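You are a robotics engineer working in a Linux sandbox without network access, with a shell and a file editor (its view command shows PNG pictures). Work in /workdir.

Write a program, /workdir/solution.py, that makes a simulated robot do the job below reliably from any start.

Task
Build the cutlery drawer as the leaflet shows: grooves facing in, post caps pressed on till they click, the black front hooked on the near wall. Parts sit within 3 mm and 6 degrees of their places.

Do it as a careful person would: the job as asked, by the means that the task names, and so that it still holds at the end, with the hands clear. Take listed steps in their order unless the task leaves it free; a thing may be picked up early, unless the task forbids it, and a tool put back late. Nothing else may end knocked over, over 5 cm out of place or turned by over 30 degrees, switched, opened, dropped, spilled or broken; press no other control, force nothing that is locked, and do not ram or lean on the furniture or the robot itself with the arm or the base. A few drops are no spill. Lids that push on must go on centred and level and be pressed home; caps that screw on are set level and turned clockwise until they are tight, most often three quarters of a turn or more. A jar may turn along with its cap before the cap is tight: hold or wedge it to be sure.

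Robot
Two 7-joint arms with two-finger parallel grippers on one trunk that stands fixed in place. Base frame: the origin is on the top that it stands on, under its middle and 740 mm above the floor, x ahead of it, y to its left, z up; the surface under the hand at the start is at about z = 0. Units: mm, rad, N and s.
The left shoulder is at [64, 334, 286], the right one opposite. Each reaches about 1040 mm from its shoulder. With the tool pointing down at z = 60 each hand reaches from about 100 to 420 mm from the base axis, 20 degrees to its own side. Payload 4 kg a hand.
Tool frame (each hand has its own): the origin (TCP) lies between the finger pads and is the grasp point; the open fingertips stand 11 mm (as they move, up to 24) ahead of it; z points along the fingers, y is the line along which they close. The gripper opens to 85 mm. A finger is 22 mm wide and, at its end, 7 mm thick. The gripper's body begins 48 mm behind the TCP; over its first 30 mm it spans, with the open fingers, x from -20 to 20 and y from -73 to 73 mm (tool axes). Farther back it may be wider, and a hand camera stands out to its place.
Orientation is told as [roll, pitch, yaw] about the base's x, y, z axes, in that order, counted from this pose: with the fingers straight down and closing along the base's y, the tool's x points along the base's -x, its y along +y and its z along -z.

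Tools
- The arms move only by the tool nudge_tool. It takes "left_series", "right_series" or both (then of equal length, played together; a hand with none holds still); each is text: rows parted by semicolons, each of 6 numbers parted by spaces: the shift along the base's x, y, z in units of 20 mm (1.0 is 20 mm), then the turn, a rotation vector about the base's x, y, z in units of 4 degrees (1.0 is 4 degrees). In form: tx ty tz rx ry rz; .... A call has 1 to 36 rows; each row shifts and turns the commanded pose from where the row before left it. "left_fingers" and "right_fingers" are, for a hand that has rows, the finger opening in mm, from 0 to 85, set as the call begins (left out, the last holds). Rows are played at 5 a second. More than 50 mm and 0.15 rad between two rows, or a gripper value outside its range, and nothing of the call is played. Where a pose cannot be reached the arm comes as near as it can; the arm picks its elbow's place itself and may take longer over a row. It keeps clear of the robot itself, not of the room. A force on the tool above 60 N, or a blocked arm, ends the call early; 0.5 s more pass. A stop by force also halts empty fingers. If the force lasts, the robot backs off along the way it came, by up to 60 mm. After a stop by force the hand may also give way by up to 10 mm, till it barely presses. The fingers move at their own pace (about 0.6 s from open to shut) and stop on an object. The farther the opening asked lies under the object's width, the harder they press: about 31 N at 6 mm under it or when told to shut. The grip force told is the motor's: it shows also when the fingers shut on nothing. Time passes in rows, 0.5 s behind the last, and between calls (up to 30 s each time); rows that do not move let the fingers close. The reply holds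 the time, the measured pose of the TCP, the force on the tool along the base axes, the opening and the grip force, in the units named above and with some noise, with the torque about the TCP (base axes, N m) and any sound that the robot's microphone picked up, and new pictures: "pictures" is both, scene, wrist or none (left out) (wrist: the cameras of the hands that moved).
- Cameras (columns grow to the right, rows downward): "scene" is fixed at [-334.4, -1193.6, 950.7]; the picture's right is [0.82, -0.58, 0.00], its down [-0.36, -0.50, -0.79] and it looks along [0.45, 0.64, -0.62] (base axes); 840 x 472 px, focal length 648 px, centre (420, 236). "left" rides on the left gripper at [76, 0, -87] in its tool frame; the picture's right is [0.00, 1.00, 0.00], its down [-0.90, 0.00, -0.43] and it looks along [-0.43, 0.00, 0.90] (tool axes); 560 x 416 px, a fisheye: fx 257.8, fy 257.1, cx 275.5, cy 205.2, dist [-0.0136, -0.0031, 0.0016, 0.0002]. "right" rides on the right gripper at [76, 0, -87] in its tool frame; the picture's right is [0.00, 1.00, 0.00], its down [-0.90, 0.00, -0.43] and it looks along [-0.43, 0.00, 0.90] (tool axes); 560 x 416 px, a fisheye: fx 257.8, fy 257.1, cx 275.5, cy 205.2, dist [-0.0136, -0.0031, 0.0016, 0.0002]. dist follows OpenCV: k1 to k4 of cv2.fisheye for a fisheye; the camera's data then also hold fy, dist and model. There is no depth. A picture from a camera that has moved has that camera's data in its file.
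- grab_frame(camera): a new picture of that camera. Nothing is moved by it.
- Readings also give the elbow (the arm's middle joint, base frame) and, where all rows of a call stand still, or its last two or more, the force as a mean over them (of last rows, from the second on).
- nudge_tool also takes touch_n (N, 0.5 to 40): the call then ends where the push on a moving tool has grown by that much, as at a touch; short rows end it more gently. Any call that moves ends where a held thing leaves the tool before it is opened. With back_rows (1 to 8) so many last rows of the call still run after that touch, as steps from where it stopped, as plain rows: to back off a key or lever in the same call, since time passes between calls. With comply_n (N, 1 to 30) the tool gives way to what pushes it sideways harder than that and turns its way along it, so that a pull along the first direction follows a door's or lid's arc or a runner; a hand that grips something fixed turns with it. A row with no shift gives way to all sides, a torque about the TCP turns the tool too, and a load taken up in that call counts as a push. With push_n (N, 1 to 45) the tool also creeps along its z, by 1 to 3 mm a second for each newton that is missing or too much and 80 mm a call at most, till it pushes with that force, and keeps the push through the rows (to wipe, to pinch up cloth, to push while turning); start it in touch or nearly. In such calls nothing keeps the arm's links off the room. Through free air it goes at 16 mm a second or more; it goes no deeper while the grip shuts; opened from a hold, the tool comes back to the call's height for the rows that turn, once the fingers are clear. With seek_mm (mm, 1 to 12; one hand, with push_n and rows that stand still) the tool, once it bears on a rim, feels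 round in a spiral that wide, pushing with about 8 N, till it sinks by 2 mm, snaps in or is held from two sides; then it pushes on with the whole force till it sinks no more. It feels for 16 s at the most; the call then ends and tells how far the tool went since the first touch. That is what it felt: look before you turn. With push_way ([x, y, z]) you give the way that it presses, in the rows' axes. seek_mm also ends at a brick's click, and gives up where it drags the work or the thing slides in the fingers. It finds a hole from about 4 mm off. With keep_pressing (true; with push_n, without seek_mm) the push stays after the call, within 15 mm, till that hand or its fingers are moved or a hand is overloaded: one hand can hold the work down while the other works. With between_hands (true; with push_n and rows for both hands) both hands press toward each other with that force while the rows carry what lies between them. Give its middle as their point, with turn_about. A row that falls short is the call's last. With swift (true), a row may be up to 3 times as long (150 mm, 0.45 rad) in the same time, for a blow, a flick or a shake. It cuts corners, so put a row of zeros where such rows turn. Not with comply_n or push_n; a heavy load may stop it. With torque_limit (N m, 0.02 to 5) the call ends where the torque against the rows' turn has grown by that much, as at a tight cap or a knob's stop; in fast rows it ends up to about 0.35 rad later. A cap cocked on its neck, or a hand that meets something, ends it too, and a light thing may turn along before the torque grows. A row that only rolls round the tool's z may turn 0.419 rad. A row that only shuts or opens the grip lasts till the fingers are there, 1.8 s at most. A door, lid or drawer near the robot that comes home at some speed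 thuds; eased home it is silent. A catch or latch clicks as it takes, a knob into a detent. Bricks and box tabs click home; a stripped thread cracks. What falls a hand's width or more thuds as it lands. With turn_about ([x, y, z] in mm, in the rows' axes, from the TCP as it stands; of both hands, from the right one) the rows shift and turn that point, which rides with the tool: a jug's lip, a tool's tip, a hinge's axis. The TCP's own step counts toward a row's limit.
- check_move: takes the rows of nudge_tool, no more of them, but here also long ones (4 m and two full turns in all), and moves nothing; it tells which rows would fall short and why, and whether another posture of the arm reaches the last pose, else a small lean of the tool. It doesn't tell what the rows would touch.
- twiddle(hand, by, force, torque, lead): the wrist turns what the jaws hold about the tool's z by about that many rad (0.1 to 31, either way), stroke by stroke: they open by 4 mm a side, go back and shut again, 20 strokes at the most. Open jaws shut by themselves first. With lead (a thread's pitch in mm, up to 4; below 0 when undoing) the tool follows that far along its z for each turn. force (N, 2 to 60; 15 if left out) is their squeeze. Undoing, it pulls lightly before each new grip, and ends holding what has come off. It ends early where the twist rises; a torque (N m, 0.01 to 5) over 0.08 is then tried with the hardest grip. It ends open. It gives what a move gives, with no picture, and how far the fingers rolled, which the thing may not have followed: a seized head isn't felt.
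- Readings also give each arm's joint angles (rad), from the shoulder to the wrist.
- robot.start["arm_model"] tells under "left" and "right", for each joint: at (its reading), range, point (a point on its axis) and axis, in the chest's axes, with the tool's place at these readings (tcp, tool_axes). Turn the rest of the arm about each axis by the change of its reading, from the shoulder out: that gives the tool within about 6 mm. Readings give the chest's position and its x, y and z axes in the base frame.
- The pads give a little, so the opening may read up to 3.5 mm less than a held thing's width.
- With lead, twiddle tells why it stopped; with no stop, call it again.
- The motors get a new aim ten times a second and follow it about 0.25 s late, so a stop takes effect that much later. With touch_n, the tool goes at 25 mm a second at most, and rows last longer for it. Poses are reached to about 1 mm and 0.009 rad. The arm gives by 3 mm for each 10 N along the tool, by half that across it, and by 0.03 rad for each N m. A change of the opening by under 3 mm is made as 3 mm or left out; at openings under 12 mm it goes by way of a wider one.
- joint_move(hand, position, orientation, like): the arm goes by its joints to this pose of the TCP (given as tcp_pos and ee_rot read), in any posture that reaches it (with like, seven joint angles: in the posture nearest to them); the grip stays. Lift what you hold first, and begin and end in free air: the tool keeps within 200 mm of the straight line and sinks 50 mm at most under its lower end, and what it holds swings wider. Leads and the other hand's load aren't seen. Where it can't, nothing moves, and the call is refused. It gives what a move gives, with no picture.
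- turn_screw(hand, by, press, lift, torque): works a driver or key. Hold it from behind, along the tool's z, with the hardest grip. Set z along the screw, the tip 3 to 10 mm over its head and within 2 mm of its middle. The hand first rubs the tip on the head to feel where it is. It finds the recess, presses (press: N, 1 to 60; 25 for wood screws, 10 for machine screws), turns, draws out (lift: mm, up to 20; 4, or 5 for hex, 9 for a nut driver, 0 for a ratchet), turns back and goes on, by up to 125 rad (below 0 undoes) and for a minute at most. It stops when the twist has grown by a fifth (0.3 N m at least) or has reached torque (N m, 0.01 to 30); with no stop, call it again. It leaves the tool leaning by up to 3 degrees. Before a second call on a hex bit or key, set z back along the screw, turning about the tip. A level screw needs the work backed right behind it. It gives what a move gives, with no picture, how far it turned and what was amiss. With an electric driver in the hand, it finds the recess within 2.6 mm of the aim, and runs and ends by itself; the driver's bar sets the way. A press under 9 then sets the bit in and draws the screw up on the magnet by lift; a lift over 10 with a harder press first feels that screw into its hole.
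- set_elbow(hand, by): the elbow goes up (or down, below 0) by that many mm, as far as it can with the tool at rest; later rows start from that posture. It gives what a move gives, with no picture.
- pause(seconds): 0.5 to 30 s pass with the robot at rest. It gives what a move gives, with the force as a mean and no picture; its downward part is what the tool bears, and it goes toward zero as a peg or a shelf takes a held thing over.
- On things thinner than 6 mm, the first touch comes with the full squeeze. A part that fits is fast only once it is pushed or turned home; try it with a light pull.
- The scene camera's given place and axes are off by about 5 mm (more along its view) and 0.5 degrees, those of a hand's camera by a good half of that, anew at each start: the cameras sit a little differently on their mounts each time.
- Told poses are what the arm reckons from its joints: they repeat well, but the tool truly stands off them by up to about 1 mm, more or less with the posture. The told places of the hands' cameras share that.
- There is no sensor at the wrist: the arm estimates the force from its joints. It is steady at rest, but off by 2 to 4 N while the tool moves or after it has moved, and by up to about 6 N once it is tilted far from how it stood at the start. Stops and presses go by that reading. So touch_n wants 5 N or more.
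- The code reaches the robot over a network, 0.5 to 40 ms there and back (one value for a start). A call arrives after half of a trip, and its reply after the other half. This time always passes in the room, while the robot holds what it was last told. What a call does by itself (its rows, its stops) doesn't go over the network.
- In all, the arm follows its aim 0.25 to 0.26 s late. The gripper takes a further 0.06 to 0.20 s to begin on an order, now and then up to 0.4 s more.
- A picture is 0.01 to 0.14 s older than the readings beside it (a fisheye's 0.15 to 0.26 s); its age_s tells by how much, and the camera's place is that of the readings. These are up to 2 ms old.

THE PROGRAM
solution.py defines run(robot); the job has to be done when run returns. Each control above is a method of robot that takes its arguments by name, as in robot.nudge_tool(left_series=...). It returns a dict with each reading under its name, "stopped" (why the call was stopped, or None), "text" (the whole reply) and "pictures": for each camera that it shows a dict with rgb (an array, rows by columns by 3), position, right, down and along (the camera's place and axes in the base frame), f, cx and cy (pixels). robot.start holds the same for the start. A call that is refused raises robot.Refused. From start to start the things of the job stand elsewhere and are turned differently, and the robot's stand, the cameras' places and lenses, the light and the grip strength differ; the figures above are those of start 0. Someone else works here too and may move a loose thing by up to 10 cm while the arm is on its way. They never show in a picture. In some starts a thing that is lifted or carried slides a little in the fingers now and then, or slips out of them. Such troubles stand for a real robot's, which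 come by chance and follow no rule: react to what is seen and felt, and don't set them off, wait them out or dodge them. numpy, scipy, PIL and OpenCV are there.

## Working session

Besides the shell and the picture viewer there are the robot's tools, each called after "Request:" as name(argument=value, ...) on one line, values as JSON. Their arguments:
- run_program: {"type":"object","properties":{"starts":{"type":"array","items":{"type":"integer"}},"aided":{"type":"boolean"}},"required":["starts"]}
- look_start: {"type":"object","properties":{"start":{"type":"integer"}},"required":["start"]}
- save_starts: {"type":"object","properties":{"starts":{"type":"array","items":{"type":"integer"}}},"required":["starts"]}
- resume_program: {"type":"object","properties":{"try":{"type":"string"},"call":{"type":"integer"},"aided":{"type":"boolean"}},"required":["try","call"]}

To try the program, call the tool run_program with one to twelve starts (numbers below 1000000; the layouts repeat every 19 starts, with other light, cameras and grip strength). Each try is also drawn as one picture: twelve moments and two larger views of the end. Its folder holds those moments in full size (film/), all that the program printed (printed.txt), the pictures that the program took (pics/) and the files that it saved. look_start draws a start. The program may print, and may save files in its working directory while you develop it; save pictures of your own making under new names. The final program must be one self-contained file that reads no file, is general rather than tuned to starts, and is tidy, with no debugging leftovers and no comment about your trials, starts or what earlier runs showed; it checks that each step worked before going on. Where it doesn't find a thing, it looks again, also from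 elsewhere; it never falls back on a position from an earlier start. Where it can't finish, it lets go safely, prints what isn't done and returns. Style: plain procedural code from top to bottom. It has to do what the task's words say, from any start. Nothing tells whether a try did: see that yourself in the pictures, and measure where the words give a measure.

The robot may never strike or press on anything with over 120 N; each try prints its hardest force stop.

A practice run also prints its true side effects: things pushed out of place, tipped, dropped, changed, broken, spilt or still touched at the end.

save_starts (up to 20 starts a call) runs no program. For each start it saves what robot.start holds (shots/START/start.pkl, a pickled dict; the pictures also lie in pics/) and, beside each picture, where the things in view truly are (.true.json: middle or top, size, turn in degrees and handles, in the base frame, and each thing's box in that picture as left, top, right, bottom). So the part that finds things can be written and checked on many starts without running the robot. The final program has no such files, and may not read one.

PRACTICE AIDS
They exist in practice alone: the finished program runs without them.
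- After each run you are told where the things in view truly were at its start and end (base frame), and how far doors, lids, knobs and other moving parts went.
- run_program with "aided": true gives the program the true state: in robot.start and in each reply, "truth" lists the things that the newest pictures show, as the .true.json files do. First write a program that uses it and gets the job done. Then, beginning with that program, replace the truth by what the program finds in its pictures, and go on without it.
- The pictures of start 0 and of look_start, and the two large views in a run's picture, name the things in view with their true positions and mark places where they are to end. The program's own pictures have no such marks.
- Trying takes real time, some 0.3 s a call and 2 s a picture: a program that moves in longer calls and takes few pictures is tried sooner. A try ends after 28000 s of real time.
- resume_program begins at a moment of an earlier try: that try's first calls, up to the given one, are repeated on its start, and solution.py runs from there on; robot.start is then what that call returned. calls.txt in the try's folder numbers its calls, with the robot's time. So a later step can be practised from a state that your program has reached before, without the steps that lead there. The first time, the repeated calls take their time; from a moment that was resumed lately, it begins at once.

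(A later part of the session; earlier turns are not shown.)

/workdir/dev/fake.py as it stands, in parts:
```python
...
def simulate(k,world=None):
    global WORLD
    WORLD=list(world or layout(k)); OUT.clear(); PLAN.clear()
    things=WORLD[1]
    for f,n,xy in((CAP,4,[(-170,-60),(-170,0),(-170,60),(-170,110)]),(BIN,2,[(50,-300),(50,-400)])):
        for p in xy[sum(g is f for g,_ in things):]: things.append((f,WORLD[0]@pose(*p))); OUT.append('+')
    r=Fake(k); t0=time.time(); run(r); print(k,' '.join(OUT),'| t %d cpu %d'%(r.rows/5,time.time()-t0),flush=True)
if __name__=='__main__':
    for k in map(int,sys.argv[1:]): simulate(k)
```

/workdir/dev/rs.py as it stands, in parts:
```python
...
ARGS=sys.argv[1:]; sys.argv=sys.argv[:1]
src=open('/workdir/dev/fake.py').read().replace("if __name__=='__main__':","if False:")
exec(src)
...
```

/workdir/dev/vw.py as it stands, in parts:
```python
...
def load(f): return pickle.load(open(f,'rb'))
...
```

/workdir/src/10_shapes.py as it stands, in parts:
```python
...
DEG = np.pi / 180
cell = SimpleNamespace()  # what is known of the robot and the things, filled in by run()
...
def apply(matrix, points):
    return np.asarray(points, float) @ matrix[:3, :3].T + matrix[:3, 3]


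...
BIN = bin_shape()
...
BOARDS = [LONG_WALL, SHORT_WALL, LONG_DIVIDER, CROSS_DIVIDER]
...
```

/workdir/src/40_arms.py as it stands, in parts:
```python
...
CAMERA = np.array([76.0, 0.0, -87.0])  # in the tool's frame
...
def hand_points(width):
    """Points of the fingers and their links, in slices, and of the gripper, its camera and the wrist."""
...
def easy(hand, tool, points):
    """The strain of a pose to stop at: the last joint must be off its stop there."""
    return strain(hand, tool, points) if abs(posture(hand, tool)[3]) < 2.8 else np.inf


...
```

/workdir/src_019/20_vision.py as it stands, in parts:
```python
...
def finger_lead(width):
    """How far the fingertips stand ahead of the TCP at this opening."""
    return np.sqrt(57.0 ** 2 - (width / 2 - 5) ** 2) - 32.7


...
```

```bash
cd /workdir; cat > /tmp/f2.py <<'EOF'
import sys
K=sys.argv[1:]; sys.argv=sys.argv[:1]
exec(open('/workdir/dev/fake.py').read().replace("if __name__=='__main__':","if False:"))
_p2=pick_up
class Done(Exception): pass
def pick_up(load):
    if load.form is BIN: raise Done
    if load.form in BOARDS:
        eye=apply(load.grip,CAMERA)[0]; s=np.sign(eye); tips=apply(load.grip,(0,0,finger_lead(load.width)))[0]
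        take,put=load.part.at@load.grip,cell.drawer@load.seat@load.grip; hull=hand_points(26)[::11]
        print('  ',load.form.name,load.hand,'off %.0f eye %.0f tilt %.0f cost %.1f easy %.1f %.1f'%(tips*s,eye*s,-s*np.arcsin(load.grip[0,2])/DEG,load.cost,easy(load.hand,take,hull),easy(load.hand,put,hull)),'cam dir',np.round(put[:2,0]),np.round(take[:2,0]))
    _p2(load)
for k in map(int,K):
    print(k)
    try: simulate(k)
    except Done: pass
EOF
OMP_NUM_THREADS=1 python /tmp/f2.py 0 1 5
```

```text
0
   long wall right off 0 eye 76 tilt -0 cost -1.4 easy 0.0 0.0 cam dir [0. 1.] [0. 1.]
   long wall left off 0 eye 76 tilt -0 cost -0.7 easy 0.2 0.5 cam dir [ 0. -1.] [0. 1.]
   short wall right off -6 eye 79 tilt 5 cost -0.3 easy 0.1 0.3 cam dir [-1.  0.] [1. 0.]
   short wall right off -6 eye 70 tilt -0 cost -1.5 easy 0.0 0.0 cam dir [1. 0.] [1. 0.]
   long divider right off 0 eye 76 tilt -0 cost -1.4 easy 0.0 0.0 cam dir [0. 1.] [0. 1.]
   cross divider right off 21 eye 97 tilt -0 cost -0.3 easy 0.0 0.0 cam dir [1. 0.] [1. 0.]
   cross divider right off 21 eye 97 tilt -0 cost -0.3 easy 0.0 0.0 cam dir [1. 0.] [1. 0.]
   cross divider right off 21 eye 87 tilt -5 cost -0.9 easy 0.0 0.0 cam dir [1. 0.] [1. 0.]
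1
   long wall left off -0 eye 76 tilt 0 cost -1.4 easy 0.0 0.0 cam dir [-0. -1.] [-0. -1.]
   long wall left off -0 eye 76 tilt 0 cost -1.2 easy 0.0 0.0 cam dir [0. 1.] [-0. -1.]
   short wall left off -6 eye 70 tilt 0 cost -1.3 easy 0.0 0.0 cam dir [ 1. -0.] [-1.  0.]
   short wall left off -6 eye 70 tilt -0 cost -1.5 easy 0.0 0.0 cam dir [1. 0.] [1. 0.]
   long divider left off -0 eye 76 tilt 0 cost -1.4 easy 0.0 0.0 cam dir [-0. -1.] [-0. -1.]
   cross divider left off 21 eye 79 tilt -9 cost -1.5 easy 0.0 0.0 cam dir [1. 0.] [1. 0.]
   cross divider left off 21 eye 79 tilt -9 cost -1.5 easy 0.0 0.0 cam dir [1. 0.] [1. 0.]
   cross divider left off 21 eye 87 tilt -5 cost -0.9 easy 0.0 0.0 cam dir [1. 0.] [1. 0.]
5
   long wall left off 0 eye 76 tilt -0 cost -1.4 easy 0.0 0.0 cam dir [0. 1.] [0. 1.]
   long wall left off 0 eye 85 tilt 5 cost 0.3 easy 0.0 1.1 cam dir [ 0. -1.] [0. 1.]
   short wall left off -6 eye 70 tilt 0 cost -1.3 easy 0.0 0.0 cam dir [ 1. -0.] [-1.  0.]
   short wall left off -6 eye 70 tilt -0 cost -1.5 easy 0.0 0.0 cam dir [1. 0.] [1. 0.]
   long divider left off 0 eye 76 tilt -0 cost -1.4 easy 0.0 0.0 cam dir [0. 1.] [0. 1.]
   cross divider right off 21 eye 79 tilt -9 cost -1.5 easy 0.0 0.0 cam dir [1. 0.] [1. 0.]
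   cross divider left off 21 eye 87 tilt -5 cost -0.9 easy 0.0 0.0 cam dir [1. 0.] [1. 0.]
   cross divider left off 21 eye 97 tilt -0 cost -0.3 easy 0.0 0.0 cam dir [1. 0.] [1. 0.]
```

```bash
cd /workdir; ls; cat mk.sh; wc -l src/*.py; cat src/10_shapes.py
```

```text
__pycache__
dev
log.txt
mk.sh
pics
runs
shots
solution.py
src
src_012
src_014
src_015
src_016
src_019
start0
tab.py
#!/bin/bash
cd /workdir; cat src/[1-9]*.py dev/rec.py "$@" > solution.py; python -m pyflakes solution.py 2>/dev/null || python -m py_compile solution.py
  229 src/10_shapes.py
  173 src/20_vision.py
  175 src/30_search.py
  282 src/40_arms.py
  544 src/50_steps.py
  463 src/60_fallen.py
   75 src/70_run.py
 1941 total
"""Builds the cutlery drawer in the leaflet's order.

Each part is found with the hand cameras, measured again from close by, gripped,
measured in the fingers, eased into its place and then checked there.
Units are mm, rad and N. Poses are 4 x 4 matrices in the robot's base frame.
"""
import itertools
from contextlib import suppress
from dataclasses import dataclass, replace
from functools import cache
from types import SimpleNamespace

import cv2
import numpy as np
from scipy.ndimage import binary_fill_holes, gaussian_filter1d, minimum_filter1d
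from scipy.optimize import linear_sum_assignment
from scipy.spatial import cKDTree
from scipy.spatial.transform import Rotation

HANDS = ("left", "right")
DEG = np.pi / 180
cell = SimpleNamespace()  # what is known of the robot and the things, filled in by run()


class Trouble(Exception):
    """A step did not work out."""


class Lost(Trouble):
    """A part is not where it was thought to be."""


# ---------------------------------------------------------------- poses

def pose(x=0.0, y=0.0, z=0.0, rx=0.0, ry=0.0, rz=0.0):
    """A shift and a rotation vector as a pose."""
    matrix = np.eye(4)
    matrix[:3, :3] = cv2.Rodrigues(np.array([rx, ry, rz], float))[0]
    matrix[:3, 3] = x, y, z
    return matrix


def unpose(matrix):
    return np.r_[matrix[:3, 3], Rotation.from_matrix(matrix[:3, :3]).as_rotvec()]


def between(first, second):
    """The second pose in the axes of the first."""
    return np.linalg.inv(first) @ second


def apply(matrix, points):
    return np.asarray(points, float) @ matrix[:3, :3].T + matrix[:3, 3]


def raised(matrix, by):
    return pose(z=by) @ matrix


def backed(tool, by):
    return tool @ pose(z=-by)


def at_height(matrix, z):
    return raised(matrix, z - matrix[2, 3])


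def heading(matrix):
    return np.arctan2(matrix[1, 0], matrix[0, 0])


def wrap(angle):
    return (angle + np.pi) % (2 * np.pi) - np.pi


def lean_of(matrix):
    """The angle of a pose's z from the vertical."""
    return np.arccos(np.clip(matrix[2, 2], -1, 1))


def unit(vectors):
    return vectors / (np.linalg.norm(vectors, axis=-1, keepdims=True) + 1e-12)


DOWN = pose(rx=np.pi)  # fingers down, the camera on the +x side
HALF_TURN = pose(rz=np.pi)


# ---------------------------------------------------------------- shapes
# A shape is a set of boxes (x0, x1, y0, y1, z0, z1) with points along its edges. A part's
# x runs along it, its grooves or hooks face +y and its origin is the middle of its foot.

@dataclass(eq=False)
class Shape:
    name: str
    colour: str
    size: np.ndarray
    boxes: np.ndarray
    edges: np.ndarray
    bulk: np.ndarray  # its boxes and what else of it a hand has to keep clear of
    cuts: tuple = ()


@dataclass(eq=False)
class Part:
    form: Shape
    at: np.ndarray
    score: float = 0.0


def inside(boxes, points, margin=0.0):
    points = points[:, None]
    return ((points > boxes[:, 0::2] - margin) & (points < boxes[:, 1::2] + margin)).all(2).any(1)


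def hull_of(boxes):
    return np.c_[boxes[:, 0::2].min(0), boxes[:, 1::2].max(0)].reshape(1, 6)


def shape(name, colour, size, boxes, spacing=3.0, extras=()):
    """Each edge point has a tangent and the normals of the two faces that meet there."""
    boxes, axes, rows = np.array(boxes, float), np.eye(3), []
    for box, along in itertools.product(boxes, range(3)):
        a, b = (along + 1) % 3, (along + 2) % 3
        start, end = box[2 * along:2 * along + 2]
        count = max(3, int((end - start) / spacing))
        for side_a, side_b in itertools.product((0, 1), repeat=2):
            corner = axes[a] * box[2 * a + side_a] + axes[b] * box[2 * b + side_b]
            for t in np.linspace(start, end, count + 2)[1:-1]:
                rows.append([corner + axes[along] * t, axes[along],
                             axes[a] * (2 * side_a - 1), axes[b] * (2 * side_b - 1)])
    rows = np.array(rows)
    point, first, second = rows[:, 0], 0.2 * rows[:, 2], 0.2 * rows[:, 3]
    covered = inside(boxes, point + first - second) | inside(boxes, point - first + second)
    return Shape(name, colour, np.array(size, float), boxes, rows[~covered], np.vstack([boxes, *extras]))


def spans(length, cuts):
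    """The stretches of a board that its 7 mm cuts leave."""
    ends = [-length / 2] + [c + side for c in cuts for side in (-3.5, 3.5)] + [length / 2]
    return list(zip(ends[0::2], ends[1::2]))


def wall_shape(name, length, grooves):
    boxes = [(-length / 2, length / 2, -5, 1, 0, 60)]
    boxes += [(a, b, 1, 5, 0, 60) for a, b in spans(length, grooves)]
    wall = shape(name, "pale", (length, 10, 60), boxes)
    wall.cuts = grooves
    return wall


def divider_shape(name, length, notches, whole, notched):
    boxes = [(-length / 2, length / 2, -3, 3, *whole)]
    boxes += [(a, b, -3, 3, *notched) for a, b in spans(length, notches)]
    return shape(name, "brown", (length, 6, 42), boxes)


def rails_shape(form):
    """The stretch of a rack's two rails in which a part of this form stands."""
    gauge, reach = (50, 25) if form.size[0] < 200 else (40, 25 if form.size[1] < 10 else 38)
    return shape("rails", "pale", (2 * gauge + 20, 2 * reach, RAIL - RACK),
                 [(x - 10, x + 10, -reach, reach, -RACK, RAIL - RACK) for x in (-gauge, gauge)], 20.0)


def bin_shape():
    boxes = [(-39.5, 39.5, y, y + 3, 0, 56) for y in (-27.5, 24.5)]
    boxes += [(x, x + 3, -24.5, 24.5, 0, 56) for x in (-39.5, 36.5)]
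    tub = shape("bin", "teal", (79, 55, 56), boxes + [(-36.5, 36.5, -24.5, 24.5, 0, 2)], 2.0)
    points = tub.edges[:, 0]
    tub.edges = tub.edges[(np.abs(points[:, :2]) < (33, 21)).any(1) & (points[:, 2] > 50)]  # all but its rim is rounded
    return tub


def ring(centre, radius, up):
    """Edge points round the top (up = 1) or the foot (up = -1) of a cylinder."""
    angles = np.linspace(0, 2 * np.pi, int(3.3 * radius), endpoint=False)
    out = np.c_[np.cos(angles), np.sin(angles), 0 * angles]
    return np.array([[centre + radius * o, (-o[1], o[0], 0), o, (0, 0, up)] for o in out])


def cap_shape():
    cap = shape("post cap", "grey", (24, 24, 15), [(-8.4, 8.4, -8.4, 8.4, 0, 15)],
                extras=[(-12, 12, -6, 6, 0, 15), (-6, 6, -12, 12, 0, 15)])
    cap.edges = np.vstack([ring((0, 0, 15), 10.6, 1), ring((0, 0, 0), 11.8, -1)])
    return cap


def at_corners(boxes):
    """Boxes given about a post, outward, at all four posts."""
    return [(*sorted(x + np.sign(x) * np.array(box[:2])), *sorted(y + np.sign(y) * np.array(box[2:4])), *box[4:])
            for (x, y), box in itertools.product(POSTS, boxes)]


def bottom_shape():
    post = [(-6, 12, -6, 12), (-12, -5.8, -12, -5.8), (5.8, 12, -12, -6), (-12, -6, 5.8, 12)]
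    boxes = [(-102, 102, -142, 142, 4, FLOOR)] + at_corners([(*piece, FLOOR, RIM) for piece in post])
    pegs_and_jig = at_corners([(-6, 6, -6, 6, RIM, RIM + 8), (-13, 28, -28, 28, 0, 10)])
    bottom = shape("drawer bottom", "white", (204, 284, FLOOR), boxes, 4.0, pegs_and_jig)
    pegs = [ring((x, y, RIM + 8), 4, 1) for x, y in POSTS]
    bottom.edges = np.vstack([bottom.edges[bottom.edges[:, 0, 2] >= FLOOR], *pegs])
    return bottom


RACK, RAIL, FLOOR, RIM = 4.0, 14.0, 12.0, 72.0  # heights of the racks' slots and rails, the drawer's floor and posts
WORKPLACE = np.array([(-320, 100, -560, 480, -10, 300)])  # this job's part of the bench, in the drawer's frame
GROOVES = (-64, 0, 64)
POSTS = [(90, 130), (90, -130), (-90, 130), (-90, -130)]
BOTTOM = bottom_shape()
LONG_WALL = wall_shape("long wall", 245, GROOVES)
SHORT_WALL = wall_shape("short wall", 165, (0,))
LONG_DIVIDER = divider_shape("long divider", 257, GROOVES, (0, 21), (21, 42))
CROSS_DIVIDER = divider_shape("cross divider", 177, (0,), (21, 42), (0, 21))
BIN = bin_shape()
CAP = cap_shape()
FRONT = shape("front", "black", (284, 16, 80), [
    (-142, 142, -8, 8, 0, 80),
    (-117, -93, 8, 30, 65, 68), (-117, -93, 27, 30, 51, 65),
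    (93, 117, 8, 30, 65, 68), (93, 117, 27, 30, 51, 65)], extras=[(-65, 65, -35, -8, 35, 45)])
BOARDS = [LONG_WALL, SHORT_WALL, LONG_DIVIDER, CROSS_DIVIDER]
FORMS = BOARDS + [BIN, CAP, FRONT]
RAILS = {form: rails_shape(form) for form in BOARDS + [FRONT]}
SEATS = {  # the leaflet's steps in order, in the drawer's frame
    LONG_WALL: [pose(90, 0, FLOOR, rz=np.pi / 2), pose(-90, 0, FLOOR, rz=-np.pi / 2)],
    SHORT_WALL: [pose(0, 130, FLOOR, rz=np.pi), pose(0, -130, FLOOR)],
    LONG_DIVIDER: [pose(0, 0, FLOOR, rz=np.pi / 2)],
    CROSS_DIVIDER: [pose(0, y, FLOOR) for y in GROOVES],
    BIN: [pose(-44, 32, FLOOR), pose(44, -32, FLOOR)],
    CAP: [pose(x, y, RIM) for x, y in POSTS],
    FRONT: [pose(-111, 0, 7, rz=-np.pi / 2)]}
```

```bash
cd /workdir; cat src/40_arms.py
```

```text
# ---------------------------------------------------------------- what the arms can reach

UPPER_ARM, FOREARM, WRIST = 421.0, 314.0, 309.0
CAMERA = np.array([76.0, 0.0, -87.0])  # in the tool's frame
HIGH = 330.0  # a height of the TCP that clears all that stands on the bench


def posture(hand, tool):
    """Elbow, wrist, the wrist's bend and the last joint's angle, with the elbow up."""
    shoulder, along = cell.shoulder[hand], tool[:3, 2]
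    wrist = tool[:3, 3] - WRIST * along
    span = np.linalg.norm(wrist - shoulder)
    out = (wrist - shoulder) / span
    cosine = np.clip((UPPER_ARM ** 2 + span ** 2 - FOREARM ** 2) / (2 * UPPER_ARM * span), -1, 1)
    elbow = shoulder + UPPER_ARM * (out * cosine + unit((0, 0, 1) - out * out[2]) * np.sqrt(1 - cosine ** 2))
    forearm = unit(wrist - elbow) @ tool[:3, :3]
    return elbow, wrist, np.arccos(forearm[2]), np.arctan2(forearm[1], forearm[0])


def box_points(boxes, spacing):
    grids = [np.meshgrid(*[np.linspace(box[k], box[k + 1], int((box[k + 1] - box[k]) / spacing) + 2)
                           for k in (0, 2, 4)]) for box in boxes]
    return np.concatenate([np.stack(grid, -1).reshape(-1, 3) for grid in grids])


def hand_points(width):
    """Points of the fingers and their links, in slices, and of the gripper, its camera and the wrist."""
    lead, half, elbows = finger_lead(width), width / 2, 62 + width / 10
    slices = [(11, half + 7, lead), (11, half + 8, lead - 12), (12, half + 11, lead - 24), (14, half + 15, lead - 36),
              (20, half + 33, lead - 46), (20, elbows, -58 - width / 3), (20, elbows, -95)]
    finger = np.unique(box_points([(-x, x, half, y, z, z) for x, y, z in slices], 8), axis=0)
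    body = box_points([(-20, 20, -25, 25, -60, -48), (-36, 36, -36, 36, -300, -70), (55, 98, -22, 22, -125, -76),
                       (40, 82, -45, 45, -200, -155)], 24)
    return np.concatenate([finger, finger * (1, -1, 1), body])


def strain(hand, tool, points):
    """0 for an easy pose, more towards the arm's limits, and infinite where the arm cannot
    take it or would bring the points (in the tool's frame) near the robot or the leaflets."""
    elbow, wrist, bend, twist = posture(hand, tool)
    span = np.linalg.norm(wrist - cell.shoulder[hand])
    beyond = -np.sign(cell.shoulder[hand][1]) * tool[1, 3]  # how far it is on the other arm's side
    if not (252 < span < 727 and 0.25 < bend < 1.9 and beyond < 470):
        return np.inf
    points = apply(tool, points)
    from_mast = np.linalg.norm(np.linspace(elbow, wrist, 6)[:, :2], axis=1).min()
    for other, shoulder in cell.shoulder.items():
        room = np.where(points[:, 2] < 120, 54, 66 if other == hand else 80)
        if (np.linalg.norm(points[:, :2] - shoulder[:2], axis=1) < room).any():
            return np.inf
    if (np.linalg.norm(points[:, :2], axis=1) < 55).any() or from_mast < 100:
        return np.inf  # the mast between the arms
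    if cell.drawer is not None:
        local = apply(np.linalg.inv(cell.drawer), points)
        room = np.interp(local[:, 1], *cell.leaflets) + np.minimum(0.45 * local[:, 2], 60)
        if ((local[:, 2] < 285) & (local[:, 0] > room)).any():
            return np.inf  # the leaflets that stand behind the drawer
    costs = (285 - span) / 30, (span - 600) / 100, (abs(twist) - 2.3) * 3, (160 - from_mast) / 25, (beyond - 300) / 100
    return np.maximum(costs, 0).sum()


def apart(tree, points, gap):
    return tree is None or np.isinf(tree.query(points, distance_upper_bound=gap)[0]).all()


def easy(hand, tool, points):
    """The strain of a pose to stop at: the last joint must be off its stop there."""
    return strain(hand, tool, points) if abs(posture(hand, tool)[3]) < 2.8 else np.inf


def yaw_and_lean(tool):
    """Splits the tool's orientation into a turn about the vertical and a lean from it."""
    x, y, z, w = Rotation.from_matrix(tool[:3, :3] @ DOWN[:3, :3]).as_quat()
    yaw = 2 * np.arctan2(z, w)
    return yaw, unpose(pose(rz=-yaw) @ tool @ DOWN)[3:]


def leg(start, end, turns):
    """Poses on the straight way to the end, one for each row, with so many extra full turns."""
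    (yaw, lean), (end_yaw, end_lean) = yaw_and_lean(start), yaw_and_lean(end)
    turn = wrap(end_yaw - yaw) + 2 * np.pi * turns
    shift = end[:3, 3] - start[:3, 3]
    rows = int(max(np.linalg.norm(shift) / 42, np.hypot(turn, np.linalg.norm(end_lean - lean)) / 0.13)) + 1
    return [pose(*(start[:3, 3] + t * shift), rz=yaw + t * turn) @ pose(0, 0, 0, *(lean + t * (end_lean - lean))) @ DOWN
            for t in np.arange(1, rows + 1) / rows]


def occupied(hand, fingers=None):
    """Points of the hand, opened as it is or wider, and of its load."""
    points = hand_points(max(opening(hand), fingers or 0))[::3]
    if cell.load and cell.load.hand == hand:
        points = np.concatenate([points, apply(cell.load.held, box_points(cell.load.form.boxes, 30))])
    return points


def route(hand, stops, points, beside):
    """A way through the stops that keeps clear, also of the points beside, and keeps the last joint in range, or None."""
    way = [cell.aim[hand]]
    joint = cell.reading[hand + "_joint angles"][6] * cell.twist_sign[hand]
    for stop in stops:
        if stop is not stops[-1] and min(np.abs(stop - other).max() for other in (way[-1], stops[-1])) < 1e-6:
            continue
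        for turns in (0, 1, -1):
            poses = leg(way[-1], stop, turns)
            twists = np.unwrap([posture(hand, p)[3] for p in [way[-1]] + poses])
            twists += 2 * np.pi * np.round((joint - twists[0]) / (2 * np.pi))
            if np.abs(twists[1:]).max() < max(2.95, abs(twists[0]) + 0.02):
                break
        else:
            return None
        if stop is not stops[0] and not all(np.isfinite(strain(hand, p, points)) and apart(beside, apply(p, points), 25)
                                            for p in poses[:-1]):
            return None
        way, joint = way + poses, twists[-1]
    return way[1:]


# ---------------------------------------------------------------- moving

def measured(hand):
    tool = pose(*cell.reading[hand + "_tcp_pos"])
    tool[:3, :3] = Rotation.from_euler("xyz", cell.reading[hand + "_ee_rot"]).as_matrix() @ np.diag([-1, 1, -1])
    return tool


def opening(hand):
    return cell.reading[hand + "_width"]


def force(hand):
    return np.array(cell.reading[hand + "_ft_force"])


def command(control, **arguments):
    """Calls one of the robot's controls and notes its readings."""
    try:
        reply = getattr(cell.robot, control)(**arguments)
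    except cell.robot.Refused as refusal:
        raise Trouble("a move was refused (%s)" % refusal) from None
    cell.reading.update({key: value for key, value in reply.items() if key != "pictures"})
    return reply


def play(hand, poses, fingers=None, **options):
    """Moves the hand's aim through the poses. Returns why it was stopped, or None."""
    if fingers is not None:
        options[hand + "_fingers"] = float(fingers)
    poses = steps(cell.aim[hand], poses[0], 48) + list(poses[1:])
    for first in range(0, len(poses), 36):
        way = [cell.aim[hand]] + poses[first:first + 36]
        rows = [np.r_[(b[:3, 3] - a[:3, 3]) / 20, unpose(b @ np.linalg.inv(a))[3:] / (4 * DEG)]
                for a, b in zip(way, way[1:])]
        options[hand + "_series"] = "; ".join(" ".join("%.5f" % value for value in row) for row in rows)
        stopped = command("nudge_tool", **options)["stopped"]
        cell.aim[hand] = way[-1]
        if stopped:
            cell.aim[hand] = measured(hand)
            return stopped
    return None


def anchor(hand):
    """In free air: brings the reckoned aim to within the arm's smallest step of where the hand is."""
    tool, limit = measured(hand), np.repeat([0.35, 0.003], 3)
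    cell.aim[hand] = tool @ pose(*np.clip(unpose(between(tool, cell.aim[hand])), -limit, limit))


def steps(start, end, length):
    """Poses on a short straight way, so many mm apart."""
    change = unpose(between(start, end))
    count = int(max(np.linalg.norm(change[:3]) / length, np.linalg.norm(change[3:]) / 0.14)) + 1
    return [start @ pose(*(change * k / count)) for k in range(1, count + 1)]


def glide(hand, tool, length=25.0, fingers=None, **options):
    return play(hand, steps(cell.aim[hand], tool, length), fingers, **options)


def park_pose(hand):
    side = np.sign(cell.shoulder[hand][1])
    return pose(*(cell.shoulder[hand][:2] + (290, 290 * side)), HIGH, rz=side) @ DOWN


def detours(hand, tool, points):
    """Stops on the way to a pose: up, across and down; first straight and low, then round and high."""
    here, base = cell.aim[hand], cell.shoulder[hand][:2]
    level = 108 - min(apply(p, points)[:, 2].min() - p[2, 3] for p in (here, tool))
    outward = unit((here[:2, 3] + tool[:2, 3]) / 2 - base)
    hubs = [] if cell.drawer is None else [cell.drawer[:2, 3]]
    for height in (level, level + 70, max(HIGH, level + 205)):
        start, end = (at_height(p, max(p[2, 3], height)) for p in (here, tool))
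        for hub in [None] + hubs + [base + 330 * outward, base + 480 * outward]:
            yield [start] + ([] if hub is None else [pose(*(hub - p[:2, 3])) @ p for p in (start, end)]) + [end, tool]
    chance = np.random.default_rng(0)
    for _ in range(300):
        start, end = (at_height(p, max(p[2, 3], level)) for p in (here, tool))
        hubs = [pose(*(p[:2, 3] + chance.normal(0, 130, 2)), level + chance.uniform(0, 220),
                     rz=heading(p) + chance.normal(0, 0.8)) @ DOWN for p in (here, tool)]
        if all(np.isfinite(strain(hand, hub, points)) for hub in hubs):
            yield [start] + hubs + [end, tool]


def raise_elbow(hand):
    """Brings the elbow back up where it has sunk to one side."""
    sunk = posture(hand, measured(hand))[0] - cell.reading[hand + "_elbow"]
    if np.linalg.norm(sunk) > 60 and sunk[2] > 8:
        trace("elbow", np.round(sunk))
        with suppress(Trouble):
            command("set_elbow", hand=hand, by=300)
        anchor(hand)


def wound_up(hand):
    """Whether the shoulder, the upper arm or the forearm has rolled over, so that the elbow cannot stay up."""
    return np.abs(cell.reading[hand + "_joint angles"])[[0, 2, 4]].max() > 2.0


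def travel(hand, tool, fingers=None, alone=True, unwind=True):
    """Takes the hand through free air to a pose. If it is to be alone, the other hand is parked first."""
    other = HANDS[hand == "left"]
    if alone and not cell.parked[other]:
        park(other, alone=False)
    if unwind and wound_up(hand):
        park(hand, alone)
    beside = None if alone else cKDTree(apply(measured(other), occupied(other)))
    points = occupied(hand, fingers)
    way = next(filter(None, (route(hand, stops, points, beside) for stops in detours(hand, tool, points))), None)
    if way is None:
        raise Trouble("the %s hand finds no clear way" % hand)
    cell.parked[hand] = False
    for stretch in np.array_split(way, len(way) // 11 + 1):
        raise_elbow(hand)
        stopped = play(hand, stretch, fingers)
        miss = unpose(between(stretch[-1], measured(hand)))
        if stopped:
            break
    anchor(hand)
    if stopped or np.linalg.norm(miss[:3]) > 5 or np.linalg.norm(miss[3:]) > 0.04:
        raise Trouble("the %s hand did not get there (%s)" % (hand, stopped or "it fell short"))


def park(hand, alone=True):
    """Takes the hand out to its side. An arm that has wound itself up is put straight there."""
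    travel(hand, park_pose(hand), alone=alone, unwind=False)
    cell.parked[hand] = True
    if wound_up(hand):
        tool, reading = measured(hand), cell.reading
        bearing = np.arctan2(*(tool[:3, 3] - cell.shoulder[hand])[1::-1])
        like = [bearing * cell.swing_sign[hand], 0.25, 0, 1.3, 0, 1.6, posture(hand, tool)[3] * cell.twist_sign[hand]]
        trace("unwind", reading[hand + "_joint angles"], np.round(like, 2))
        with suppress(Trouble):
            command("joint_move", hand=hand, position=reading[hand + "_tcp_pos"], orientation=reading[hand + "_ee_rot"],
                    like=[float(angle) for angle in like])
        trace("unwound", reading[hand + "_joint angles"], reading["text"][:300])
        cell.aim[hand] = measured(hand)


def look(hand):
    """A picture from the hand's camera, with the hand at rest."""
    reply = command("nudge_tool", **{hand + "_series": "0 0 0 0 0 0"}, pictures="wrist")
    return make_view(hand, reply["pictures"][hand], measured(hand), opening(hand))


def wake(robot):
    """Takes in the robot's state and lifts both hands clear."""
    model = robot.start["arm_model"]
    cell.robot, cell.reading, cell.drawer, cell.leaflets = robot, dict(robot.start), None, ([0], [125])
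    cell.built, cell.loose, cell.slots, cell.shunned, cell.searched = [], [], [], [], []
    cell.astray = []  # parts that may have fallen, as they were last known; without a score, only roughly
    cell.white, cell.load = {}, None
    chest = np.array(robot.start["chest position"])
    cell.shoulder = {h: chest + (*model[h]["point"][0][:2], model[h]["point"][1][2]) for h in HANDS}
    cell.swing_sign = {h: np.sign(model[h]["axis"][0][2]) for h in HANDS}
    cell.twist_sign = {h: -np.sign(np.dot(model[h]["axis"][6], model[h]["tool_axes"][2])) for h in HANDS}
    cell.mount = {h: np.eye(4) for h in HANDS}
    cell.drawer_for = {}  # the drawer's pose as each arm reckons it
    cell.aim = {h: measured(h) for h in HANDS}
    cell.parked = {h: True for h in HANDS}
    for hand in HANDS:
        glide(hand, at_height(cell.aim[hand], max(HIGH, cell.aim[hand][2, 3])))
```

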